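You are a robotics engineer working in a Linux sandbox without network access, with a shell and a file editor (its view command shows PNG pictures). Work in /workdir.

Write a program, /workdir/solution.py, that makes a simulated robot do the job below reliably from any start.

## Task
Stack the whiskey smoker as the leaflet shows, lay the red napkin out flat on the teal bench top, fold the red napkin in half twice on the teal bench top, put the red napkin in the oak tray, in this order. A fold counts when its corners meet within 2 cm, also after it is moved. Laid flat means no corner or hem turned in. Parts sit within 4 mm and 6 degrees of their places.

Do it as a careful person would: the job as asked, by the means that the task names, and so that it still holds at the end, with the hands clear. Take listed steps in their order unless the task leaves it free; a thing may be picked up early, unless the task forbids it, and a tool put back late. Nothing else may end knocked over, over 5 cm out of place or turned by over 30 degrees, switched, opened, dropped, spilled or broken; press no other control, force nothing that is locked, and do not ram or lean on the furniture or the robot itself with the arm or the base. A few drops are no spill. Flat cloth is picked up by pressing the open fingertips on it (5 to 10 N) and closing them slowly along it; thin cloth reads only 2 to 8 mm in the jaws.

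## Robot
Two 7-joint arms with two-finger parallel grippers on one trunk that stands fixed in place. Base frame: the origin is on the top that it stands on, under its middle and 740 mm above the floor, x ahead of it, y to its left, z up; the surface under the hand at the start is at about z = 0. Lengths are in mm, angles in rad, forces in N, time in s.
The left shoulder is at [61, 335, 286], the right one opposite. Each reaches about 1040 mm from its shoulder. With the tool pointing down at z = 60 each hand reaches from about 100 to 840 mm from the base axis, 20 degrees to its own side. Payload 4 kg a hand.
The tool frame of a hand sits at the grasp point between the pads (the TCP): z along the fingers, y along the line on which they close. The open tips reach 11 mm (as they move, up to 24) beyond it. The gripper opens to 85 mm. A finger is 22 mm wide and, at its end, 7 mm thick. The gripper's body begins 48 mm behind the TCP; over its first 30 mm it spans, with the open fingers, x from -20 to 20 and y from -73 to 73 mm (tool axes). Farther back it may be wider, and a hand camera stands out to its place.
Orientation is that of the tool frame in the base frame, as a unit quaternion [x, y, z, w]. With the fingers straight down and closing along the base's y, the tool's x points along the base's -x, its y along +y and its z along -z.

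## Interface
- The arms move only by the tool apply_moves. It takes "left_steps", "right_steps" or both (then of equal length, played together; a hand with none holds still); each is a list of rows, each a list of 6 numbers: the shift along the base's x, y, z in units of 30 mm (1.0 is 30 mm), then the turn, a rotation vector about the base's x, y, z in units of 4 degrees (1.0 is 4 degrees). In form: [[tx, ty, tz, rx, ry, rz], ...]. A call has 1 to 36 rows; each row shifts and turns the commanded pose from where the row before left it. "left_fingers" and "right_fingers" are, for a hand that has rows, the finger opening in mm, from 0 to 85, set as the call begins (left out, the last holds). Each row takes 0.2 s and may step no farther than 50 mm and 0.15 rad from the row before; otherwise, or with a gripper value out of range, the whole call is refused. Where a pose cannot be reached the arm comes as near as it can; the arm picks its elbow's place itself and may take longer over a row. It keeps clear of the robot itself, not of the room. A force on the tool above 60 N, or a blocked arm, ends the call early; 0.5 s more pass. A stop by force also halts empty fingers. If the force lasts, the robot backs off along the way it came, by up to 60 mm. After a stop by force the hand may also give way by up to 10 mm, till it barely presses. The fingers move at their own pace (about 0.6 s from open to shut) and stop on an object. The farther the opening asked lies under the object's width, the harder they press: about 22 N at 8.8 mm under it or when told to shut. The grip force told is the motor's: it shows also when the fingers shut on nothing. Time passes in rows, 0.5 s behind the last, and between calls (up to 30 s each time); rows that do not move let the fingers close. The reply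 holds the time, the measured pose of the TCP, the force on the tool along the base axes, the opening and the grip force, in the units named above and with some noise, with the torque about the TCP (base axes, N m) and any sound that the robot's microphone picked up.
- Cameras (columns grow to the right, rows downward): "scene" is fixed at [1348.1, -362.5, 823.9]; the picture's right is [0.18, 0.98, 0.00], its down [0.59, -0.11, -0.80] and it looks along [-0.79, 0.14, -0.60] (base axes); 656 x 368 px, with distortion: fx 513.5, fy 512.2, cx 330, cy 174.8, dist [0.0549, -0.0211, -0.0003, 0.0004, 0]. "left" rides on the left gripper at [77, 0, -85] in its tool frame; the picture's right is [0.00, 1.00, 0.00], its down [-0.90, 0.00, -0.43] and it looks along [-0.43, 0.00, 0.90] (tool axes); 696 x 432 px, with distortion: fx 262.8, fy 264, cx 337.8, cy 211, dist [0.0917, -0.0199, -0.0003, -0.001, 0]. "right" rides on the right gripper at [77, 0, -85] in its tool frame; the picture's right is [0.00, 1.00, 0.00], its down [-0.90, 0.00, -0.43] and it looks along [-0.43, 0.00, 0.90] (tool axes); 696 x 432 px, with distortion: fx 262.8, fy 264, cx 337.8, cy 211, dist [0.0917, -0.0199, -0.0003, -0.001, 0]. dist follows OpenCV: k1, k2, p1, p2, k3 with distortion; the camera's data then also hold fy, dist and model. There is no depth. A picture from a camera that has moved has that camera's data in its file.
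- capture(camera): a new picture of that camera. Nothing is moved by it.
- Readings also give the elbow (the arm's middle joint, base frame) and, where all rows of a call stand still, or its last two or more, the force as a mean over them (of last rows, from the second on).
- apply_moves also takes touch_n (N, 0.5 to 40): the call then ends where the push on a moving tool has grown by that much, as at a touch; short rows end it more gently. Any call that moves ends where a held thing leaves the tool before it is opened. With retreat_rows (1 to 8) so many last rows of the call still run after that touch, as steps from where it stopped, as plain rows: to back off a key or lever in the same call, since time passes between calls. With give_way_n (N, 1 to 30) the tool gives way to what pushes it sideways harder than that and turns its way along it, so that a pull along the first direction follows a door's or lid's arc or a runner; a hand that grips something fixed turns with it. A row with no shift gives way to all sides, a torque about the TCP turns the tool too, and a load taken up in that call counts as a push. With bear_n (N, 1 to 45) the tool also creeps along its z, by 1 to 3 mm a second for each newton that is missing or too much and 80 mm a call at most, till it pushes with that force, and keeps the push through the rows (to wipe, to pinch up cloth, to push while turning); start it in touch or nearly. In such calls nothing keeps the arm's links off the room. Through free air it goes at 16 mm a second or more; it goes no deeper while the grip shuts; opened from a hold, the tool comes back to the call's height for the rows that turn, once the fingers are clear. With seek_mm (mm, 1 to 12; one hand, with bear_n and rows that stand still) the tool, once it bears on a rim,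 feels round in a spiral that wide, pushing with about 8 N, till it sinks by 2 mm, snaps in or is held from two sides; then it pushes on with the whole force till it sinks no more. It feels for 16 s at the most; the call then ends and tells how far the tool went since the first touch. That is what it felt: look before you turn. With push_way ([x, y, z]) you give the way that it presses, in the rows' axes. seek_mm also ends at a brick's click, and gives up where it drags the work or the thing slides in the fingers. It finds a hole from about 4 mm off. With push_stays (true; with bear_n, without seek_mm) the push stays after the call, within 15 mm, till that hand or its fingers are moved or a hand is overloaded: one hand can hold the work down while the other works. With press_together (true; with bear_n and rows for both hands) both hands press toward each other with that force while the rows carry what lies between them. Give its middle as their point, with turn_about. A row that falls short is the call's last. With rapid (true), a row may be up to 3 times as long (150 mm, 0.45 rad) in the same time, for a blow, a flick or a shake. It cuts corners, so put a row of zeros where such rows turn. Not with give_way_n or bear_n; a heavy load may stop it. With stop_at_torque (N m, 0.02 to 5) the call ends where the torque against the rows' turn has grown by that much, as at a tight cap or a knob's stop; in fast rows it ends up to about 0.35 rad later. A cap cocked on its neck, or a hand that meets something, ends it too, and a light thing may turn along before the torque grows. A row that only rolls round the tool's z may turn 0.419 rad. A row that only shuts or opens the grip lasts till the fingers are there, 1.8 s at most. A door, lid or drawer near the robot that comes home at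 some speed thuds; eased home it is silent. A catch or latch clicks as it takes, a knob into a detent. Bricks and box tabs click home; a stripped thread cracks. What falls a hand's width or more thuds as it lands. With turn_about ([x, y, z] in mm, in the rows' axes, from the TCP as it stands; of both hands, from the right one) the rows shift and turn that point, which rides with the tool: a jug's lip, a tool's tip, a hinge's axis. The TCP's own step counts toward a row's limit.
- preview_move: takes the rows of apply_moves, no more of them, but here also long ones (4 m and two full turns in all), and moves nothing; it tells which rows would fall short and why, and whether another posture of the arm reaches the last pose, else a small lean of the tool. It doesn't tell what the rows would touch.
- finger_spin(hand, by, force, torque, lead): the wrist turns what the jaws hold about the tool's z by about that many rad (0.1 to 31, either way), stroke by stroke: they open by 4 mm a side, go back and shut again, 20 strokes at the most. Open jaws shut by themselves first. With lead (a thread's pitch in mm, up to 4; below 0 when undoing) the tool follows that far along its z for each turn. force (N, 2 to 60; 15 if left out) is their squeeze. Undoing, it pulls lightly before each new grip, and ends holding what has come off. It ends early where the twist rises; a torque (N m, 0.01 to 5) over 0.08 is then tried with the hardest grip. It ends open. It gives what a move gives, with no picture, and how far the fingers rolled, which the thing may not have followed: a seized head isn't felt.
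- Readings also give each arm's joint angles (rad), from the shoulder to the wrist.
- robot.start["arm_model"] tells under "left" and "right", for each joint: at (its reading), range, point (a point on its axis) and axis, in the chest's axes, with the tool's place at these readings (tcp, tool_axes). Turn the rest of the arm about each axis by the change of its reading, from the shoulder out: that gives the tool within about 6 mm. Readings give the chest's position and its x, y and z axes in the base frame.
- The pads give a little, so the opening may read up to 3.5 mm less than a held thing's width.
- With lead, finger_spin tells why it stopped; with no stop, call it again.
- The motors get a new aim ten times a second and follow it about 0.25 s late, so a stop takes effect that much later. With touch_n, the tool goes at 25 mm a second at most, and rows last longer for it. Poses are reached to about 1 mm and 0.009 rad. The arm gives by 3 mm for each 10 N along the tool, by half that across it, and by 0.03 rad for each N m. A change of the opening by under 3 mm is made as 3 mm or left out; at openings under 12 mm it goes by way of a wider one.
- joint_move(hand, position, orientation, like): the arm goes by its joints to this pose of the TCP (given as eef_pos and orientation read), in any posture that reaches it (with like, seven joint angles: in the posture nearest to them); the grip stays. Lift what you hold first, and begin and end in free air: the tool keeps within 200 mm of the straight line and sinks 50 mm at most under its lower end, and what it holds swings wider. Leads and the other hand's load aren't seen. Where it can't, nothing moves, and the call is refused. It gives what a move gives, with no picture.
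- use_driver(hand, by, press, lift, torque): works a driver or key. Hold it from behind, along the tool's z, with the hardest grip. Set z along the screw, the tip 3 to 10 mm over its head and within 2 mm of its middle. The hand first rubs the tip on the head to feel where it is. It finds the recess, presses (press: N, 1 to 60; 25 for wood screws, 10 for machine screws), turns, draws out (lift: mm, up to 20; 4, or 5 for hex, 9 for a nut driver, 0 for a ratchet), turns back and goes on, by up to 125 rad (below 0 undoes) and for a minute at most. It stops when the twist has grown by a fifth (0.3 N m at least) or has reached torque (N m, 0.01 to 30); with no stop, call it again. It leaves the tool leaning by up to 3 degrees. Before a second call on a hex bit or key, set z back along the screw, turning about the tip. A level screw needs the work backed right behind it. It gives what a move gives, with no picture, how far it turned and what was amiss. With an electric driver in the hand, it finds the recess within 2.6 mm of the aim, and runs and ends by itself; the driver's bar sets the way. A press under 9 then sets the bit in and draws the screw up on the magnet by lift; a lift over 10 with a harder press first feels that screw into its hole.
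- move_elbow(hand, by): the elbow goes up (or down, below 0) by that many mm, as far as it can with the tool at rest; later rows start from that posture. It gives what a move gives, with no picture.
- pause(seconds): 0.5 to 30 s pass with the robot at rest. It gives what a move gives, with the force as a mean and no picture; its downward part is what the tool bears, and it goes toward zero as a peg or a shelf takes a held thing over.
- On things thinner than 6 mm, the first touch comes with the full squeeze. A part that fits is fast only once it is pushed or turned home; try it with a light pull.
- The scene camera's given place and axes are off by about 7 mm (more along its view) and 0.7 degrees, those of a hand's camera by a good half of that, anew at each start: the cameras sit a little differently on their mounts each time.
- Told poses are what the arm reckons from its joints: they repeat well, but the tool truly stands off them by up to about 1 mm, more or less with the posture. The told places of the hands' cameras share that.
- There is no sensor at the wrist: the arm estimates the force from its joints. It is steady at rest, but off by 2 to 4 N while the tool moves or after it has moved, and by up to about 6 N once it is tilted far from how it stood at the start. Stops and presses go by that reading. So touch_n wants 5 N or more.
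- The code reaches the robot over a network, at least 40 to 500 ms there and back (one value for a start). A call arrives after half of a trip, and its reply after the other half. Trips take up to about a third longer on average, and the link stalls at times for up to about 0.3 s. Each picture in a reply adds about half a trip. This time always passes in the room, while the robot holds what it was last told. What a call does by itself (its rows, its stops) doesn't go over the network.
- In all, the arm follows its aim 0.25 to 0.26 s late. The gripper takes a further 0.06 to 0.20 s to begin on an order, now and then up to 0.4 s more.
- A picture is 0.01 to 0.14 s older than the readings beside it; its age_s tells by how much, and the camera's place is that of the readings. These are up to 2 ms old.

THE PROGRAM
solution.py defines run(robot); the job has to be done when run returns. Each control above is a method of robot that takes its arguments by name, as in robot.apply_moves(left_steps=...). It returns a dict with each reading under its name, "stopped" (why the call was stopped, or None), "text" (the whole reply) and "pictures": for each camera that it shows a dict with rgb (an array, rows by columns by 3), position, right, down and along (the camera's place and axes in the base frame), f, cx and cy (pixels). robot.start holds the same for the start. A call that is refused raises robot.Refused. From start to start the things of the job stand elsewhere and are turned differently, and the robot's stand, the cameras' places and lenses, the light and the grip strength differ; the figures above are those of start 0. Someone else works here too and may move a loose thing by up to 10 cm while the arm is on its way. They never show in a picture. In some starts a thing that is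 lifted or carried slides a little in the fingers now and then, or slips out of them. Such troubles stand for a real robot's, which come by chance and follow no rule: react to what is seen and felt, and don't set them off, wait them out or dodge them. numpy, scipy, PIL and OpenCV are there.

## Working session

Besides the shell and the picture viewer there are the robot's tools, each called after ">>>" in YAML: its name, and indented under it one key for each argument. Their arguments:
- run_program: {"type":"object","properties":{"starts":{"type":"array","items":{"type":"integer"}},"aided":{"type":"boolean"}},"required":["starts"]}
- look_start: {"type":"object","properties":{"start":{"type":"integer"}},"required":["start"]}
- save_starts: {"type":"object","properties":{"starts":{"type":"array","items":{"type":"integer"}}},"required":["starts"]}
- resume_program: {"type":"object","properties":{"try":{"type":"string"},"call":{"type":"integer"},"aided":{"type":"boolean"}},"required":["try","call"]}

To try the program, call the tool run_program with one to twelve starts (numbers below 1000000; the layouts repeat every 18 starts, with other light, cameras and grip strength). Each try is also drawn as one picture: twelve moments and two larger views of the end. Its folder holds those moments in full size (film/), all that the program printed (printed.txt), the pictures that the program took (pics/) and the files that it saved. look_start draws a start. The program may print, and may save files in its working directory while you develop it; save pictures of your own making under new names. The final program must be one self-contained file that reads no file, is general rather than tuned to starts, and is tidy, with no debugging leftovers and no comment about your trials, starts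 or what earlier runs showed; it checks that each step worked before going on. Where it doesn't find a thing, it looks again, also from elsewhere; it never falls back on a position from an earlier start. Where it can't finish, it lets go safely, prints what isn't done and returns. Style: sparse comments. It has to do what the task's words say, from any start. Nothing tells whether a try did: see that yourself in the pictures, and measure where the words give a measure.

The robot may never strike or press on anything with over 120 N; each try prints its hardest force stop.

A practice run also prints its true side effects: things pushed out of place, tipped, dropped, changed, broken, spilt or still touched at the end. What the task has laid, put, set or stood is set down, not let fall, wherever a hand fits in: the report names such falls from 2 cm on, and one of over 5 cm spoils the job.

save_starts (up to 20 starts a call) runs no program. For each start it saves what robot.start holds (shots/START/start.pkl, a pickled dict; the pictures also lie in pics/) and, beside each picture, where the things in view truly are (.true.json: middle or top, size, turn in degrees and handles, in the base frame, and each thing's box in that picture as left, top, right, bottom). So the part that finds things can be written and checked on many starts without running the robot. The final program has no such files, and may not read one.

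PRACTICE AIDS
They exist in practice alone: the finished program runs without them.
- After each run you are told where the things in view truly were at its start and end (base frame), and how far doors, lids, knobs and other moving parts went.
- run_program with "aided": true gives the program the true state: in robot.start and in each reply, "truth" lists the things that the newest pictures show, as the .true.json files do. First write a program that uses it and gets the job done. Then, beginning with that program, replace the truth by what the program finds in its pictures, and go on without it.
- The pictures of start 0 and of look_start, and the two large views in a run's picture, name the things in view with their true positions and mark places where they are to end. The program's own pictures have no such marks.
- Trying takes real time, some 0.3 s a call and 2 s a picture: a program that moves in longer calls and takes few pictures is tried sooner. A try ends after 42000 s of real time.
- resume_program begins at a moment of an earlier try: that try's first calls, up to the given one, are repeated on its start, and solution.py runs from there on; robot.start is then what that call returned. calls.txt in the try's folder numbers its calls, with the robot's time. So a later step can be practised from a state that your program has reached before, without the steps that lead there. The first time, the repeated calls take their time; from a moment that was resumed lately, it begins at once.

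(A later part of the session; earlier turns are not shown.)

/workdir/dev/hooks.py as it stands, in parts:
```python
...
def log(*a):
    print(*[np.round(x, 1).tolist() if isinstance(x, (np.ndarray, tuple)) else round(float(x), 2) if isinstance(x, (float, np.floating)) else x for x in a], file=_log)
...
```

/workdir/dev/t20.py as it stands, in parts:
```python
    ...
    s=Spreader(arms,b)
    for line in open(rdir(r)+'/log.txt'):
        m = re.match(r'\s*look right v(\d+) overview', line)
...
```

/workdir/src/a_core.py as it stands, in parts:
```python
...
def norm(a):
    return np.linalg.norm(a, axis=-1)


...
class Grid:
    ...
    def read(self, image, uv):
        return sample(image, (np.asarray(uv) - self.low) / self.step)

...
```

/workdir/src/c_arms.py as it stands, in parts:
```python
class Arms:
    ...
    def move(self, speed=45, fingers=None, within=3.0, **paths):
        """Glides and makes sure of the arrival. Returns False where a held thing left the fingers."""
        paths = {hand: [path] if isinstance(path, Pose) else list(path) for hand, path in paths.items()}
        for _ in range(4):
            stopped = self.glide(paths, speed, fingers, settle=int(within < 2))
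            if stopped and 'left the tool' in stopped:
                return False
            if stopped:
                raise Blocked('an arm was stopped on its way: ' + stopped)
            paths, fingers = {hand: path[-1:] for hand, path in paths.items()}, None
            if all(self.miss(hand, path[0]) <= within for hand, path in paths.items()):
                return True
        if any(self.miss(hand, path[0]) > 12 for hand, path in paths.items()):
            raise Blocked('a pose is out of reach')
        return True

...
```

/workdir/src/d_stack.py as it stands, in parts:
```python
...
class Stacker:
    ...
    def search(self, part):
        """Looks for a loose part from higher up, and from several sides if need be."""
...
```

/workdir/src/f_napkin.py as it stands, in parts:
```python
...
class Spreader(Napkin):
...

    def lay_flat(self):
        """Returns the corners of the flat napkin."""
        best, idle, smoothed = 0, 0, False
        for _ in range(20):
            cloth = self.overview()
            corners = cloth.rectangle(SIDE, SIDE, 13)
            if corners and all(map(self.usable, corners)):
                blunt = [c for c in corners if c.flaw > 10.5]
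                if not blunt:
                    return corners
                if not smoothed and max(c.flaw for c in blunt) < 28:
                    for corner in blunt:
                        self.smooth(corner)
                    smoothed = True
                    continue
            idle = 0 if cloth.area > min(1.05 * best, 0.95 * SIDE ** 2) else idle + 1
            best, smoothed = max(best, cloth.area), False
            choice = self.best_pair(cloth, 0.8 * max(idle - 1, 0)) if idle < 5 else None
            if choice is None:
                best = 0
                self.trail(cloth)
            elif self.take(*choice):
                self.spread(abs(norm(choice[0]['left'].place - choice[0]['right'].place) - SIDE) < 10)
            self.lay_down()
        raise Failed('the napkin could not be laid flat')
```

>>> run_program:
  starts: [100,103,104,107,108,109,110,112,116,117]
  aided: true

```text
start 100: the program ran to its end; ended at 401 s after 246 calls; force stops 2, the hardest at 98 N; side effects: none; picture: runs/037_start100/film.png
truly, at the start (base frame, mm): slate coaster middle [613.0, -176.0, 9.0], turned 108.0 degrees; tasting glass middle [786.0, -241.0, 33.0], turned 147.0 degrees; smoker chimney middle [659.0, -411.0, 18.0], turned 167.0 degrees; chip basket middle [532.0, -369.0, 12.0], turned 110.0 degrees; smoker lid middle [495.0, -277.0, 16.0], turned 148.0 degrees; red napkin middle [398.0, -69.0, 21.0], its own corners [[453.0, -134.0, 1.0], [340.0, -124.0, 1.0], [337.0, 47.0, 1.0], [497.0, -27.0, 1.0]], 31% lying open; teal bench top top [318.0, -177.0, 0.0], turned 135.0 degrees; tray top [173.0, 152.0, 6.0], turned 135.0 degrees; leaflet middle [440.0, -507.0, 133.0], turned 127.0 degrees; oak tray middle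 [173.0, 152.0, 13.0], turned 135.0 degrees
truly, at the end (base frame, mm): slate coaster middle [687.0, -253.0, 9.0], turned 104.0 degrees; tasting glass middle [687.0, -252.0, 44.0], turned 158.0 degrees; smoker chimney middle [688.0, -252.0, 87.0], turned -179.0 degrees; smoker lid middle [688.0, -252.0, 121.0], turned 147.0 degrees; red napkin middle [487.0, -102.0, 17.0], its own corners [[432.0, -16.0, 1.0], [485.0, -41.0, 1.0], [443.0, -44.0, 1.0], [423.0, -61.0, 1.0]], 21% lying open; teal bench top top [318.0, -177.0, 0.0], turned 135.0 degrees; oak tray middle [173.0, 152.0, 13.0], turned 135.0 degrees
not done: laying out, folding and stowing the napkin (an arm was stopped on its way: stopped in row 8 (left hand): the force on the tool passed its limit at 68 N (the readings are from after the stop) (hand on the other arm); the commanded pose is now the measured one)

start 103: the program ran to its end; ended at 627 s after 345 calls; force stops 0; side effects: none; picture: runs/037_start103/film.png
truly, at the start (base frame, mm): slate coaster middle [654.0, -209.0, 9.0], turned 117.0 degrees; tasting glass middle [738.0, -324.0, 33.0], turned 132.0 degrees; smoker chimney middle [623.0, -433.0, 18.0], turned 155.0 degrees; chip basket middle [585.0, -316.0, 12.0], turned 120.0 degrees; smoker lid middle [493.0, -397.0, 16.0], turned 163.0 degrees; red napkin middle [398.0, -69.0, 21.0], its own corners [[453.0, -134.0, 1.0], [340.0, -124.0, 1.0], [337.0, 47.0, 1.0], [497.0, -27.0, 1.0]], 31% lying open; teal bench top top [318.0, -177.0, 0.0], turned 135.0 degrees; tray top [173.0, 152.0, 6.0], turned 135.0 degrees; leaflet middle [433.0, -565.0, 133.0], turned 130.0 degrees; oak tray middle [173.0, 152.0, 13.0], turned 135.0 degrees
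truly, at the end (base frame, mm): slate coaster middle [693.0, -243.0, 9.0], turned 117.0 degrees; tasting glass middle [692.0, -242.0, 44.0], turned 143.0 degrees; smoker chimney middle [691.0, -242.0, 87.0], turned 179.0 degrees; smoker lid middle [691.0, -241.0, 121.0], turned 179.0 degrees; red napkin middle [360.0, -140.0, 2.0], its own corners [[408.0, -307.0, 12.0], [420.0, -284.0, 11.0], [201.0, -76.0, 5.0], [202.0, -74.0, 5.0]], 50% lying open; teal bench top top [318.0, -177.0, 0.0], turned 135.0 degrees; tray top [173.0, 152.0, 6.0], turned 135.0 degrees; leaflet middle [433.0, -565.0, 133.0], turned 130.0 degrees; oak tray middle [173.0, 152.0, 13.0], turned 135.0 degrees
not done: laying out, folding and stowing the napkin (dev time limit)

start 104: the program ran to its end; ended at 624 s after 399 calls; force stops 0; side effects: none; picture: runs/037_start104/film.png
truly, at the start (base frame, mm): slate coaster middle [576.0, -206.0, 9.0], turned 142.0 degrees; tasting glass middle [658.0, -335.0, 33.0], turned 131.0 degrees; smoker chimney middle [486.0, -413.0, 18.0], turned 116.0 degrees; chip basket middle [397.0, -351.0, 12.0], turned 155.0 degrees; smoker lid middle [453.0, -259.0, 16.0], turned 112.0 degrees; red napkin middle [398.0, -69.0, 21.0], its own corners [[453.0, -134.0, 1.0], [340.0, -124.0, 1.0], [337.0, 47.0, 1.0], [497.0, -27.0, 1.0]], 31% lying open; teal bench top top [318.0, -177.0, 0.0], turned 135.0 degrees; leaflet middle [396.0, -550.0, 133.0], turned 135.0 degrees
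truly, at the end (base frame, mm): slate coaster middle [655.0, -282.0, 9.0], turned 136.0 degrees; tasting glass middle [654.0, -282.0, 44.0], turned 137.0 degrees; smoker chimney middle [654.0, -282.0, 87.0], turned 132.0 degrees; smoker lid middle [654.0, -282.0, 121.0], turned 107.0 degrees; red napkin middle [473.0, -41.0, 16.0], its own corners [[277.0, -55.0, 14.0], [483.0, -75.0, 1.0], [513.0, -83.0, 1.0], [549.0, -90.0, 2.0]], 24% lying open; teal bench top top [318.0, -177.0, 0.0], turned 135.0 degrees; tray top [173.0, 152.0, 6.0], turned 135.0 degrees; oak tray middle [173.0, 152.0, 13.0], turned 135.0 degrees
not done: laying out, folding and stowing the napkin (dev time limit)

start 107: the program ran to its end; ended at 627 s after 397 calls; force stops 0; side effects: none; picture: runs/037_start107/film.png
truly, at the start (base frame, mm): slate coaster middle [623.0, -128.0, 9.0], turned 158.0 degrees; tasting glass middle [736.0, -229.0, 33.0], turned 124.0 degrees; smoker chimney middle [683.0, -404.0, 18.0], turned 156.0 degrees; chip basket middle [641.0, -323.0, 12.0], turned 97.0 degrees; smoker lid middle [551.0, -269.0, 16.0], turned 104.0 degrees; red napkin middle [398.0, -69.0, 21.0], its own corners [[453.0, -134.0, 1.0], [340.0, -124.0, 1.0], [337.0, 47.0, 1.0], [497.0, -27.0, 1.0]], 31% lying open; teal bench top top [318.0, -177.0, 0.0], turned 135.0 degrees; tray top [173.0, 152.0, 6.0], turned 135.0 degrees; leaflet middle [413.0, -463.0, 133.0], turned 128.0 degrees; oak tray middle [173.0, 152.0, 13.0], turned 135.0 degrees
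truly, at the end (base frame, mm): slate coaster middle [714.0, -221.0, 9.0], turned 155.0 degrees; tasting glass middle [713.0, -221.0, 44.0], turned 132.0 degrees; smoker chimney middle [714.0, -220.0, 87.0], turned 175.0 degrees; smoker lid middle [714.0, -221.0, 121.0], turned 106.0 degrees; red napkin middle [399.0, -102.0, 2.0], its own corners [[626.0, -92.0, 8.0], [399.0, -301.0, 20.0], [224.0, -47.0, 1.0], [377.0, 117.0, 1.0]], 85% lying open; teal bench top top [318.0, -177.0, 0.0], turned 135.0 degrees; tray top [173.0, 152.0, 6.0], turned 135.0 degrees; leaflet middle [413.0, -463.0, 133.0], turned 128.0 degrees; oak tray middle [173.0, 152.0, 13.0], turned 135.0 degrees
not done: laying out, folding and stowing the napkin (dev time limit)

start 108: the program ran to its end; ended at 643 s after 394 calls; force stops 0; side effects: none; picture: runs/037_start108/film.png
truly, at the start (base frame, mm): slate coaster middle [655.0, -147.0, 9.0], turned 132.0 degrees; tasting glass middle [657.0, -323.0, 33.0], turned 142.0 degrees; smoker chimney middle [587.0, -459.0, 18.0], turned 145.0 degrees; chip basket middle [500.0, -401.0, 12.0], turned 111.0 degrees; smoker lid middle [518.0, -288.0, 16.0], turned 101.0 degrees; red napkin middle [398.0, -69.0, 21.0], its own corners [[453.0, -134.0, 1.0], [340.0, -124.0, 1.0], [337.0, 47.0, 1.0], [497.0, -27.0, 1.0]], 31% lying open; teal bench top top [318.0, -177.0, 0.0], turned 135.0 degrees; tray top [173.0, 152.0, 6.0], turned 135.0 degrees; leaflet middle [433.0, -564.0, 133.0], turned 133.0 degrees; oak tray middle [173.0, 152.0, 13.0], turned 135.0 degrees
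truly, at the end (base frame, mm): slate coaster middle [722.0, -208.0, 9.0], turned 131.0 degrees; tasting glass middle [722.0, -208.0, 44.0], turned 158.0 degrees; smoker chimney middle [723.0, -208.0, 87.0], turned 169.0 degrees; smoker lid middle [723.0, -207.0, 121.0], turned 106.0 degrees; red napkin middle [384.0, -146.0, 5.0], its own corners [[433.0, -202.0, 1.0], [567.0, -263.0, 1.0], [461.0, 46.0, 8.0], [179.0, -80.0, 10.0]], 73% lying open; teal bench top top [318.0, -177.0, 0.0], turned 135.0 degrees; tray top [173.0, 152.0, 6.0], turned 135.0 degrees; oak tray middle [173.0, 152.0, 13.0], turned 135.0 degrees; leaflet middle [433.0, -564.0, 133.0], turned 133.0 degrees
not done: laying out, folding and stowing the napkin (dev time limit)

start 109: the program ran to its end; ended at 629 s after 360 calls; force stops 0; side effects: none; picture: runs/037_start109/film.png
truly, at the start (base frame, mm): slate coaster middle [656.0, -227.0, 9.0], turned 155.0 degrees; tasting glass middle [729.0, -394.0, 33.0], turned 121.0 degrees; smoker chimney middle [650.0, -440.0, 18.0], turned 133.0 degrees; chip basket middle [570.0, -326.0, 12.0], turned 152.0 degrees; smoker lid middle [516.0, -246.0, 16.0], turned 134.0 degrees; red napkin middle [398.0, -69.0, 21.0], its own corners [[453.0, -134.0, 1.0], [340.0, -124.0, 1.0], [337.0, 47.0, 1.0], [497.0, -27.0, 1.0]], 31% lying open; teal bench top top [318.0, -177.0, 0.0], turned 135.0 degrees; tray top [173.0, 152.0, 6.0], turned 135.0 degrees; leaflet middle [406.0, -484.0, 133.0], turned 150.0 degrees; oak tray middle [173.0, 152.0, 13.0], turned 135.0 degrees
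truly, at the end (base frame, mm): slate coaster middle [681.0, -254.0, 9.0], turned 154.0 degrees; tasting glass middle [682.0, -254.0, 44.0], turned 137.0 degrees; smoker chimney middle [682.0, -254.0, 87.0], turned 163.0 degrees; smoker lid middle [682.0, -253.0, 121.0], turned 131.0 degrees; red napkin middle [413.0, -53.0, 3.0], its own corners [[402.0, 41.0, 1.0], [411.0, 37.0, 1.0], [412.0, 63.0, 2.0], [408.0, 29.0, 1.0]], 27% lying open; teal bench top top [318.0, -177.0, 0.0], turned 135.0 degrees; tray top [173.0, 152.0, 6.0], turned 135.0 degrees; oak tray middle [173.0, 152.0, 13.0], turned 135.0 degrees; leaflet middle [406.0, -484.0, 133.0], turned 150.0 degrees
not done: laying out, folding and stowing the napkin (dev time limit)

start 110: the program ran to its end; ended at 681 s after 394 calls; force stops 0; side effects: none; picture: runs/037_start110/film.png
truly, at the start (base frame, mm): slate coaster middle [586.0, -248.0, 9.0], turned 144.0 degrees; tasting glass middle [740.0, -219.0, 33.0], turned 102.0 degrees; smoker chimney middle [705.0, -340.0, 18.0], turned 163.0 degrees; chip basket middle [564.0, -416.0, 12.0], turned 151.0 degrees; smoker lid middle [467.0, -295.0, 16.0], turned 140.0 degrees; red napkin middle [398.0, -69.0, 21.0], its own corners [[453.0, -134.0, 1.0], [340.0, -124.0, 1.0], [337.0, 47.0, 1.0], [497.0, -27.0, 1.0]], 31% lying open; teal bench top top [318.0, -177.0, 0.0], turned 135.0 degrees; tray top [173.0, 152.0, 6.0], turned 135.0 degrees; leaflet middle [442.0, -504.0, 133.0], turned 134.0 degrees; oak tray middle [173.0, 152.0, 13.0], turned 135.0 degrees
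truly, at the end (base frame, mm): slate coaster middle [602.0, -327.0, 9.0], turned 138.0 degrees; tasting glass middle [602.0, -326.0, 44.0], turned 95.0 degrees; smoker chimney middle [603.0, -327.0, 87.0], turned 165.0 degrees; smoker lid middle [603.0, -327.0, 121.0], turned 105.0 degrees; red napkin middle [390.0, -38.0, 4.0], its own corners [[386.0, 75.0, 4.0], [365.0, 63.0, 5.0], [407.0, 66.0, 1.0], [375.0, 72.0, 1.0]], 27% lying open; teal bench top top [318.0, -177.0, 0.0], turned 135.0 degrees; tray top [173.0, 152.0, 6.0], turned 135.0 degrees; oak tray middle [173.0, 152.0, 13.0], turned 135.0 degrees
not done: laying out, folding and stowing the napkin (dev time limit)

start 112: the program ran to its end; ended at 470 s after 251 calls; force stops 0; side effects: none; picture: runs/037_start112/film.png
truly, at the start (base frame, mm): slate coaster middle [608.0, -103.0, 9.0], turned 152.0 degrees; tasting glass middle [677.0, -320.0, 33.0], turned 103.0 degrees; smoker chimney middle [632.0, -406.0, 18.0], turned 133.0 degrees; chip basket middle [544.0, -330.0, 12.0], turned 156.0 degrees; smoker lid middle [520.0, -261.0, 16.0], turned 128.0 degrees; red napkin middle [398.0, -69.0, 21.0], its own corners [[453.0, -134.0, 1.0], [340.0, -124.0, 1.0], [337.0, 47.0, 1.0], [497.0, -27.0, 1.0]], 31% lying open; teal bench top top [318.0, -177.0, 0.0], turned 135.0 degrees; tray top [173.0, 152.0, 6.0], turned 135.0 degrees; leaflet middle [463.0, -500.0, 133.0], turned 138.0 degrees
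truly, at the end (base frame, mm): slate coaster middle [722.0, -213.0, 9.0], turned 151.0 degrees; tasting glass middle [721.0, -212.0, 44.0], turned 125.0 degrees; smoker chimney middle [722.0, -212.0, 87.0], turned 150.0 degrees; smoker lid middle [722.0, -212.0, 121.0], turned 129.0 degrees; red napkin middle [374.0, -116.0, 14.0], its own corners [[283.0, -85.0, 7.0], [286.0, -91.0, 13.0], [298.0, -94.0, 30.0], [470.0, -163.0, 1.0]], 21% lying open; teal bench top top [318.0, -177.0, 0.0], turned 135.0 degrees; tray top [173.0, 152.0, 6.0], turned 135.0 degrees; leaflet middle [463.0, -500.0, 133.0], turned 138.0 degrees; oak tray middle [173.0, 152.0, 13.0], turned 135.0 degrees
not done: laying out, folding and stowing the napkin (an arm was stopped on its way: stopped in row 12 (left hand): the arm was blocked; the commanded pose is now the measured one)

start 116: the program ran to its end; ended at 398 s after 229 calls; force stops 0; side effects: none; picture: runs/037_start116/film.png
truly, at the start (base frame, mm): slate coaster middle [615.0, -169.0, 9.0], turned 105.0 degrees; tasting glass middle [660.0, -326.0, 33.0], turned 145.0 degrees; smoker chimney middle [619.0, -434.0, 18.0], turned 102.0 degrees; chip basket middle [572.0, -353.0, 12.0], turned 145.0 degrees; smoker lid middle [507.0, -329.0, 16.0], turned 115.0 degrees; red napkin middle [398.0, -69.0, 21.0], its own corners [[453.0, -134.0, 1.0], [340.0, -124.0, 1.0], [337.0, 47.0, 1.0], [497.0, -27.0, 1.0]], 31% lying open; teal bench top top [318.0, -177.0, 0.0], turned 135.0 degrees; tray top [173.0, 152.0, 6.0], turned 135.0 degrees; leaflet middle [452.0, -515.0, 133.0], turned 131.0 degrees
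truly, at the end (base frame, mm): slate coaster middle [695.0, -246.0, 9.0], turned 105.0 degrees; tasting glass middle [695.0, -246.0, 44.0], turned 161.0 degrees; smoker chimney middle [696.0, -245.0, 87.0], turned 120.0 degrees; smoker lid middle [696.0, -246.0, 121.0], turned 122.0 degrees; red napkin middle [148.0, 127.0, 20.0], its own corners [[152.0, 197.0, 7.0], [264.0, 146.0, 7.0], [290.0, 149.0, 7.0], [133.0, 143.0, 8.0]], 28% lying open; teal bench top top [318.0, -177.0, 0.0], turned 135.0 degrees; tray top [173.0, 152.0, 6.0], turned 135.0 degrees; leaflet middle [452.0, -515.0, 133.0], turned 131.0 degrees; oak tray middle [173.0, 152.0, 13.0], turned 135.0 degrees
not done: laying out, folding and stowing the napkin (the tray was not found)

start 117: the program ran to its end; ended at 644 s after 362 calls; force stops 0; side effects: none; picture: runs/037_start117/film.png
truly, at the start (base frame, mm): slate coaster middle [608.0, -182.0, 9.0], turned 149.0 degrees; tasting glass middle [710.0, -270.0, 33.0], turned 125.0 degrees; smoker chimney middle [676.0, -435.0, 18.0], turned 150.0 degrees; chip basket middle [588.0, -384.0, 12.0], turned 102.0 degrees; smoker lid middle [518.0, -325.0, 16.0], turned 137.0 degrees; red napkin middle [398.0, -69.0, 21.0], its own corners [[453.0, -134.0, 1.0], [340.0, -124.0, 1.0], [337.0, 47.0, 1.0], [497.0, -27.0, 1.0]], 31% lying open; teal bench top top [318.0, -177.0, 0.0], turned 135.0 degrees; tray top [173.0, 152.0, 6.0], turned 135.0 degrees; leaflet middle [444.0, -537.0, 133.0], turned 119.0 degrees
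truly, at the end (base frame, mm): slate coaster middle [681.0, -257.0, 9.0], turned 149.0 degrees; tasting glass middle [680.0, -257.0, 44.0], turned 133.0 degrees; smoker chimney middle [681.0, -258.0, 87.0], turned 167.0 degrees; smoker lid middle [681.0, -258.0, 121.0], turned 143.0 degrees; red napkin middle [424.0, -77.0, 1.0], its own corners [[657.0, -74.0, 6.0], [422.0, -290.0, 12.0], [192.0, -81.0, 1.0], [423.0, 147.0, 8.0]], 98% lying open; teal bench top top [318.0, -177.0, 0.0], turned 135.0 degrees; tray top [173.0, 152.0, 6.0], turned 135.0 degrees; leaflet middle [444.0, -537.0, 133.0], turned 119.0 degrees; oak tray middle [173.0, 152.0, 13.0], turned 135.0 degrees
not done: laying out, folding and stowing the napkin (dev time limit)
```

```bash
cd /workdir; cat > dev/S.py <<'E'
"""S.py run : compact story of the napkin phase"""
import sys, re, glob, numpy as np
for d in sorted(sum((glob.glob(f'/workdir/runs/{a}*') for a in sys.argv[1:]), [])):
    out = []; t = 0; lines = open(d + '/log.txt').read().split('\n'); nap = None; mode = ''
    for i, l in enumerate(lines):
        m = re.match(r' #(\d+) t(\d+)', l)
        if m:
            t = int(m[2])
            if 'blocked' in l or 'limit' in l or 'left the' in l: out.append('!%s#%s' % ('blk' if 'blocked' in l else 'F' if 'limit' in l else 'slip', m[1]))
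        if l.startswith('STACKED'): out.append('S%d#%s' % (t, l.split()[-1]))
        m = re.match(r'\s+look \w+ v0*(\d+) (overview|look_at_tray)', l)
        if m and i + 2 < len(lines) and 'NAP' in lines[i + 2]:
            k = np.array(eval(re.search(r'\[\[.*\]\]', lines[i + 2])[0])); o = float(re.search(r'open (\S+)', lines[i + 2])[1])
            D = np.linalg.norm(k[:, None] - k, axis=-1)
            s = 'v%s:%d' % (m[1], o * 100)
            if mode == 'f1': s += '(%d,%d)' % tuple(np.sort(np.sort(D, 1)[:, 1])[[0, -1]])
            if mode in ('f2', 'st'): s += '(%d)' % D.max()
            out.append(s)
        m = re.match(r'> (trail|smooth|fold|stow|recover|lay_flat)', l)
        if m:
            w = m[1]
            if w == 'fold':
                w = 'F2' if mode == 'f1' and done else 'F1' if mode != 'f2' else 'F2'; mode = 'f1' if w == 'F1' else 'f2'
            if w == 'stow': mode = 'st'
            if w == 'lay_flat': mode = ''; w = '| L%d' % t
            out.append(w)
        m = re.match(r'< (fold|stow|take|lift_layers) (\w+)', l)
        if m:
            if m[1] == 'fold': done = m[2] == 'True'
            if m[2] != 'True': out.append('x' + m[1][:4])
    print(d.split('/')[-1].replace('_start', 's'), ' '.join(out), 'end', t)
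E
python3 dev/S.py 037
```

```text
037s100 S167#102 | L167 v28:31 v31:97 smooth v32:97 v35:100 F1 v42:50(7,11) F2 xfold v56:28(40) | L363 v57:28 !F#235 recover !F#240 end 401
037s103 S160#92 | L160 v27:31 v30:97 smooth v31:97 F1 v38:51(5,8) F2 xfold v39:51(328) F2 xfold v40:51(328) F2 xfold v41:51(328) | L288 v42:51 v45:60 v48:92 v51:100 F1 !slip#250 xfold v58:60(26,286) | L466 v59:60 v62:98 F1 v69:51(18,18) F2 xfold v70:51(330) F2 xfold v71:51(330) F2 xfold v72:51(330) | L579 v73:51 end 626
037s104 S131#88 | L131 v25:31 v28:98 smooth v29:99 v30:99 F1 v37:52(9,13) F2 xfold v38:52(332) F2 xfold v39:52(332) F2 xfold v40:52(332) | L243 v41:52 !slip#180 v44:22 v48:43 v52:96 v55:99 smooth v56:99 v59:100 F1 v66:49(3,19) | L501 v67:49 v70:50 xtake v72:50 xtake v74:50 xtake v76:50 !slip#380 v79:28 trail end 624
037s107 S136#92 | L136 v27:31 v30:95 !slip#121 v33:98 F1 v40:49(26,38) | L258 v41:49 v44:50 v49:62 v52:97 smooth v53:97 !slip#257 !slip#265 v56:99 v57:99 !slip#285 v60:57 !slip#306 v63:22 trail v66:34 v69:43 v72:84 end 627
037s108 S141#90 | L141 v25:31 v28:97 smooth v29:97 F1 v36:52(10,12) F2 xfold v40:51(324) F2 xfold v41:51(324) F2 xfold v42:51(324) | L280 v43:51 v46:60 !slip#211 v50:100 F1 v58:48(10,18) | L425 v59:48 v63:50 v67:53 v70:98 F1 v77:48(10,18) | L608 v78:48 end 643
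037s109 S198#105 | L198 v27:31 v30:98 smooth v31:98 v34:99 smooth v35:99 F1 v42:52(4,15) F2 v50:26(23) stow xlift xstow v58:26(33) stow xlift xstow v66:27(28) stow xlift xstow end 628
037s110 S146#89 | L146 v25:31 v28:97 v31:99 smooth v32:100 F1 v39:50(11,35) F2 v47:30(78) | L344 v48:30 !blk#226 recover | L389 v52:38 v55:80 v58:99 smooth smooth v59:99 !slip#301 v62:99 v65:98 F1 v72:51(3,7) F2 end 681
037s112 S166#90 | L166 v25:31 v28:89 !slip#127 v31:65 v34:98 F1 v41:52(8,18) F2 xfold v55:28(50) | L419 v56:28 !blk#240 recover !blk#245 end 470
037s116 S152#88 | L152 v25:31 v28:92 v31:98 F1 v38:51(20,39) F2 v46:26(28) stow end 398
037s117 S140#88 | L140 v25:31 v28:93 v32:49 xtake v34:49 xtake v36:49 xtake v38:49 xtake v40:49 trail v42:37 v45:48 v48:52 v51:87 v54:96 v57:99 F1 v65:50(19,28) | L562 v66:50 v69:64 end 644
```

```bash
cd /workdir; ls; wc -l src/*.py; cat src/a_core.py src/c_arms.py
```

```text
__pycache__
dev
pics
runs
shots
solution.py
src
start0
view
  213 src/a_core.py
  127 src/b_parts.py
  137 src/c_arms.py
  355 src/d_stack.py
   97 src/e_cloth.py
  248 src/f_napkin.py
  194 src/g_fold.py
 1371 total
"""Stack the whiskey smoker, lay the napkin flat, fold it twice and put it in the tray.

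Work is planned in bench coordinates (mm): u along the bench's front edge, v toward
that edge, z up. A hand's heading is where its camera looks: 0 along +v, 90 along +u.
"""
from collections import namedtuple
from itertools import permutations, product

import cv2
import numpy as np
from scipy import ndimage
from scipy.optimize import least_squares
from scipy.spatial.distance import cdist
from scipy.spatial.transform import Rotation

TRAY_SIDE, TRAY_RIM, TRAY_FLOOR = 245, 25, 6
SIDE, HALF, CHECK = 332, 168, 31.5
HAND_LENGTH, WRIST_REACH = 310, (265, 718)
HANDS = ('left', 'right')
MIRROR = {'left': -1, 'right': 1}
DOWN = Rotation.from_quat([0, 1, 0, 0])
Pose = namedtuple('Pose', 'u v z heading pitch roll', defaults=(0.0, 0.0))


class Failed(Exception):
    pass


class Blocked(Failed):
    pass


def norm(a):
    return np.linalg.norm(a, axis=-1)


def unit(a):
    return a / np.maximum(norm(a), 1e-9)[..., None]


def cross(a, b):
    return a[..., 0] * b[..., 1] - a[..., 1] * b[..., 0]


def way(heading):
    return np.stack([np.sin(np.radians(heading)), np.cos(np.radians(heading))], -1)


def heading_of(d):
    return np.degrees(np.arctan2(d[0], d[1]))


def wrap(angle):
    return (angle + 180) % 360 - 180


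def at_height(uv, z):
    uv = np.asarray(uv, float)
    return np.concatenate([uv, np.broadcast_to(z, uv.shape[:-1])[..., None]], -1)


def tip_reach(opening):
    """How far the fingertips stand beyond the TCP."""
    return np.sqrt(57.15 ** 2 - (opening / 2 - 5.3) ** 2) - 32.4


class Frame:
    def __init__(self, origin=(0, 0), yaw=0.0):
        self.origin, self.yaw = at_height(origin, 0), yaw
        c, s = np.cos(np.radians(yaw)), np.sin(np.radians(yaw))
        self.axes = np.array([[-s, c, 0], [c, s, 0], [0, 0, 1]])

    def to_base(self, p):
        return np.asarray(p, float) @ self.axes + self.origin

    def from_base(self, p):
        return (np.asarray(p, float) - self.origin) @ self.axes.T

    def rotation(self, pose):
        return Rotation.from_euler('ZYX', [self.yaw + pose.heading, pose.pitch, pose.roll], degrees=True) * DOWN


class Grid:
    """A raster over the bench: columns along u, rows along v."""

    def __init__(self, low, high, step):
        self.low, self.step = np.array(low, float), step
        self.uv = np.stack(np.meshgrid(np.arange(low[0], high[0], step), np.arange(low[1], high[1], step)), -1)
        self.shape = self.uv.shape[:2]

    def place(self, pixel):
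        return self.low + np.asarray(pixel, float) * self.step

    def read(self, image, uv):
        return sample(image, (np.asarray(uv) - self.low) / self.step)

    def shifted(self, image, offset):
        move = np.float32([[1, 0, -offset[0] / self.step], [0, 1, -offset[1] / self.step]])
        return cv2.warpAffine(np.float32(image), move, self.shape[::-1])

    def disc(self, radius):
        n = 2 * int(round(radius / self.step)) + 1
        return cv2.getStructuringElement(cv2.MORPH_ELLIPSE, (n, n))

    def grow(self, mask, radius):
        return (cv2.dilate if radius > 0 else cv2.erode)(np.uint8(mask), self.disc(abs(radius))) > 0

    def ring_mean(self, image, inner, outer):
        n = int(outer / self.step) + 1
        r = np.hypot(*np.mgrid[-n:n + 1, -n:n + 1]) * self.step
        kernel = np.float32((r >= inner) & (r <= outer))
        return cv2.filter2D(np.float32(image), -1, kernel / kernel.sum(), borderType=cv2.BORDER_CONSTANT)


def sample(image, pixels, method=cv2.INTER_LINEAR):
    pixels = np.float32(np.clip(pixels, -9, 9999))
    flat = pixels.reshape(-1, pixels.shape[-2] if pixels.ndim > 1 else 1, 2)
    out = cv2.remap(np.float32(image), flat[..., 0], flat[..., 1], method)
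    return out.reshape(pixels.shape[:-1] + image.shape[2:])


def largest(mask):
    labels, n = ndimage.label(mask)
    if n == 0:
        return np.zeros(mask.shape, bool)
    return labels == 1 + np.argmax(np.bincount(labels.ravel())[1:])


def outline(mask):
    found = cv2.findContours(np.uint8(mask), cv2.RETR_EXTERNAL, cv2.CHAIN_APPROX_NONE)[0]
    return max(found, key=len)[:, 0]


class View:
    def __init__(self, picture, frame):
        self.picture, self.frame = picture, frame
        self.rgb = np.float32(picture['rgb']) + 6
        self.free = np.ones(self.rgb.shape[:2], np.uint8)
        self.lens = np.array([[picture['f'], 0, picture['cx']], [0, picture['fy'], picture['cy']], [0, 0, 1.0]])
        self.position = np.array(picture['position'])
        self.axes = np.array([picture[k] for k in ('right', 'down', 'along')])

    @property
    def eye(self):
        return self.frame.from_base(self.position)

    def project(self, points):
        d = (self.frame.to_base(points) - self.position) @ self.axes.T
        x, y = np.moveaxis(d[..., :2] / np.maximum(d[..., 2:], 1e-3), -1, 0)
        k1, k2, p1, p2, k3 = self.picture['dist']
        r2 = np.minimum(x * x + y * y, 3.0)
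        s = 1 + r2 * (k1 + r2 * (k2 + r2 * k3))
        x, y = x * s + 2 * p1 * x * y + p2 * (r2 + 2 * x * x), y * s + p1 * (r2 + 2 * y * y) + 2 * p2 * x * y
        return np.stack([x, y], -1) * self.lens.diagonal()[:2] + self.lens[:2, 2]

    def hit(self, pixels, z):
        """Where the rays of these pixels meet the level z."""
        xy = cv2.undistortPoints(np.float64(pixels).reshape(-1, 1, 2), self.lens, np.float64(self.picture['dist']))
        rays = at_height(xy[:, 0], 1) @ self.axes @ self.frame.axes.T
        eye = self.eye
        return (eye[:2] + rays[:, :2] * ((z - eye[2]) / rays[:, 2])[:, None]).reshape(np.shape(pixels))

    def colours(self, uv, z):
        """Colours at these places, and whether the camera has a free view of them."""
        pixels = self.project(at_height(uv, z))
        return np.maximum(sample(self.rgb, pixels, cv2.INTER_CUBIC), 1), sample(self.free, pixels) > 0.99


class HandView(View):
    """A picture of a hand's camera, without the fingers and with the error of its mount taken out."""

    def __init__(self, picture, frame, tcp, rotation, opening, mount):
        super().__init__(picture, frame)
        self.tcp, self.rotation = np.array(tcp), rotation
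        self.remount(mount)
        tip, half = tip_reach(opening), opening / 2
        for side in (-1, 1):
            finger = [(x, side * y, z) for x, y, z in (
                (13, half - 2, tip + 2), (13, half + 9, tip + 2), (-13, half - 2, tip + 2), (-13, half + 9, tip + 2),
                (-13, half - 2, tip - 40), (15, half + 16, tip - 38))]
            link = [(x, side * y, z) for x in (-20, 21) for y, z in (
                (half - 2, tip - 36), (half + 26, tip - 38), (76, -62), (0, -52), (0, -75))]
            for points in (finger, link):
                pixels = self.project(frame.from_base(self.tcp + rotation.apply(points)))
                cv2.fillConvexPoly(self.free, cv2.convexHull(np.int32(np.clip(pixels, -3000, 3000))), 0)
        self.free = cv2.erode(self.free, np.ones((11, 11), np.uint8), borderValue=0)

    def remount(self, mount):
        self.position = self.picture['position'] + self.rotation.apply(mount[:3])
        turn = Rotation.from_rotvec(self.rotation.apply(np.radians(mount[3:])))
        self.axes = turn.apply([self.picture[k] for k in ('right', 'down', 'along')])


def greenness(rgb):
    return (rgb[..., 1] - rgb[..., 0]) / (rgb[..., 1] + rgb[..., 0])


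def yellowness(rgb):
    return (rgb[..., 1] - rgb[..., 2]) / (rgb[..., 1] + rgb[..., 2])


def tints(rgb, seen):
    """Greenness and yellowness, both counted from the bench top's."""
    rgb = cv2.GaussianBlur(rgb, (0, 0), 0.8)
    green, yellow = greenness(rgb), yellowness(rgb)
    top = seen & (green > 0.04) & (yellow < 0.15)
    if top.sum() < 50:
        return green - 0.12, yellow - 0.06
    return green - np.percentile(green[top], 35), yellow - np.median(yellow[top])


def is_teal(green, yellow):
    return (green > -0.06) & (yellow < 0.09)


class Arms:
    """Moves and looks, in bench coordinates."""

    def __init__(self, robot):
        self.robot, self.state, self.frame = robot, robot.start, Frame()
        self.mount = {hand: np.zeros(6) for hand in HANDS}
        chest = np.array(robot.start['chest position'])
        self.shoulders = {hand: chest + robot.start['arm_model'][hand]['point'][1] for hand in HANDS}

    def shoulder(self, hand):
        return self.frame.from_base(self.shoulders[hand])[:2]

    def outward(self, hand, uv):
        return heading_of(np.asarray(uv) - self.shoulder(hand))

    def unwound(self, hand, pose):
        """The wrist cannot turn through the heading that points straight away from the shoulder."""
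        outward = self.outward(hand, pose[:2])
        return pose._replace(heading=outward + (pose.heading - outward) % 360)

    def can_head(self, hand, uv, heading, margin=25):
        return abs(wrap(heading - self.outward(hand, uv))) > margin

    def attitude(self, hand, pose):
        """The tool's rotation at a pose, leaning as far as it takes to keep the wrist within reach."""
        rotation = self.frame.rotation(pose)
        arm, tool = self.frame.to_base(pose[:3]) - self.shoulders[hand], rotation.apply([0, 0, 1])
        cosines = (arm @ arm + HAND_LENGTH ** 2 - np.square(WRIST_REACH)) / (2 * norm(arm) * HAND_LENGTH)
        angle = np.arccos(unit(arm) @ tool)
        excess = angle - np.clip(angle, *np.arccos(np.clip(cosines, -1, 1)))
        return Rotation.from_rotvec(unit(np.cross(tool, arm)) * excess) * rotation

    def rotation(self, hand):
        return Rotation.from_quat(self.state[hand + '_orientation'])

    def pose(self, hand):
        yaw, pitch, roll = (self.rotation(hand) * DOWN.inv()).as_euler('ZYX', degrees=True)
        pose = Pose(*self.frame.from_base(self.state[hand + '_eef_pos']), yaw - self.frame.yaw, pitch, roll)
        pose = self.unwound(hand, pose)
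        wound = np.degrees(self.state[hand + '_joint angles'][6]) * MIRROR[hand]
        slip = wound + 180 - (pose.heading - self.outward(hand, pose[:2]))
        return pose._replace(heading=pose.heading + 360 * round(slip / 360))

    def width(self, hand):
        return self.state[hand + '_width']

    def look(self, hand):
        picture = self.robot.capture(camera=hand)['pictures'][hand]
        return HandView(picture, self.frame, self.state[hand + '_eef_pos'], self.rotation(hand), self.width(hand),
                        self.mount[hand])

    def play(self, rows, fingers=None, **options):
        for first in range(0, len(next(iter(rows.values()))), 36):
            steps = {hand + '_steps': np.array(rows[hand][first:first + 36], float).tolist() for hand in rows}
            steps.update({hand + '_fingers': float(w) for hand, w in (fingers or {}).items() if first == 0})
            self.state = self.robot.apply_moves(**steps, **options)
            if self.state['stopped']:
                break
        return self.state['stopped']

    def row(self, *shift):
        return np.r_[np.array(shift) @ self.frame.axes / 30, 0, 0, 0]

    def rest(self, hands, rows=2, opening=None, **options):
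        fingers = None if opening is None else {hand: opening for hand in hands}
        return self.play({hand: np.zeros((rows, 6)) for hand in hands}, fingers, **options)

    def glide(self, paths, speed=45, fingers=None, settle=0, **options):
        """Both hands pass through their poses in step. Returns why they were stopped, if they were."""
        now = {hand: self.pose(hand) for hand in paths}
        turned = {hand: self.rotation(hand) for hand in paths}
        rows = {hand: [] for hand in paths}
        for i in range(max(map(len, paths.values()))):
            aims = {hand: self.unwound(hand, path[min(i, len(path) - 1)]) for hand, path in paths.items()}
            spans = {hand: np.subtract(aims[hand], now[hand]) for hand in paths}
            count = int(max(max(norm(s[:3]) / speed, norm(s[3:]) / 8) for s in spans.values())) + 1
            for hand, span in spans.items():
                shift = span[:3] @ self.frame.axes / count
                for k in range(1, count + 1):
                    rotation = self.attitude(hand, Pose(*(now[hand] + span * k / count)))
                    turn = (rotation * turned[hand].inv()).as_rotvec(degrees=True)
                    turn *= min(1, 8.5 / max(norm(turn), 1e-9))
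                    turned[hand] = Rotation.from_rotvec(turn, degrees=True) * turned[hand]
                    rows[hand].append(np.r_[shift / 30, turn / 4])
            now = aims
        return self.play({hand: rows[hand] + [np.zeros(6)] * settle for hand in rows}, fingers, **options)

    def miss(self, hand, pose):
        turn = (self.attitude(hand, pose) * self.rotation(hand).inv()).magnitude()
        return max(norm(np.subtract(self.pose(hand)[:3], pose[:3])), np.degrees(turn) / 2)

    def move(self, speed=45, fingers=None, within=3.0, **paths):
        """Glides and makes sure of the arrival. Returns False where a held thing left the fingers."""
        paths = {hand: [path] if isinstance(path, Pose) else list(path) for hand, path in paths.items()}
        for _ in range(4):
            stopped = self.glide(paths, speed, fingers, settle=int(within < 2))
            if stopped and 'left the tool' in stopped:
                return False
            if stopped:
                raise Blocked('an arm was stopped on its way: ' + stopped)
            paths, fingers = {hand: path[-1:] for hand, path in paths.items()}, None
            if all(self.miss(hand, path[0]) <= within for hand, path in paths.items()):
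                return True
        if any(self.miss(hand, path[0]) > 12 for hand, path in paths.items()):
            raise Blocked('a pose is out of reach')
        return True

    def raised(self, hand, z):
        pose = self.pose(hand)
        return pose._replace(z=max(z, pose.z))

    def travel(self, height, fingers=None, **poses):
        """Up to that height, across, and down to the poses."""
        return self.move(fingers=fingers, **{hand: [self.raised(hand, height), pose._replace(z=max(height, pose.z)), pose]
                                             for hand, pose in poses.items()})

    def take_posture(self, hand, pose):
        """Goes to a pose with the elbow up and the wrist unwound."""
        pose = self.unwound(hand, pose)
        outward = self.outward(hand, pose[:2])
        swing, wrist = np.radians([outward + self.frame.yaw, pose.heading - outward - 180]) * MIRROR[hand]
        try:
            self.state = self.robot.joint_move(
                hand=hand, position=self.frame.to_base(pose[:3]).tolist(),
                orientation=self.frame.rotation(pose).as_quat().tolist(),
                like=[float(swing), 0.5, 0.0, 1.1, 0.0, 1.5, float(wrist)])
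        except self.robot.Refused:
            self.move(**{hand: pose})
            self.raise_elbow(hand)

    def raise_elbow(self, hand):
        try:
            self.state = self.robot.move_elbow(hand=hand, by=200)
        except self.robot.Refused:
            pass
```

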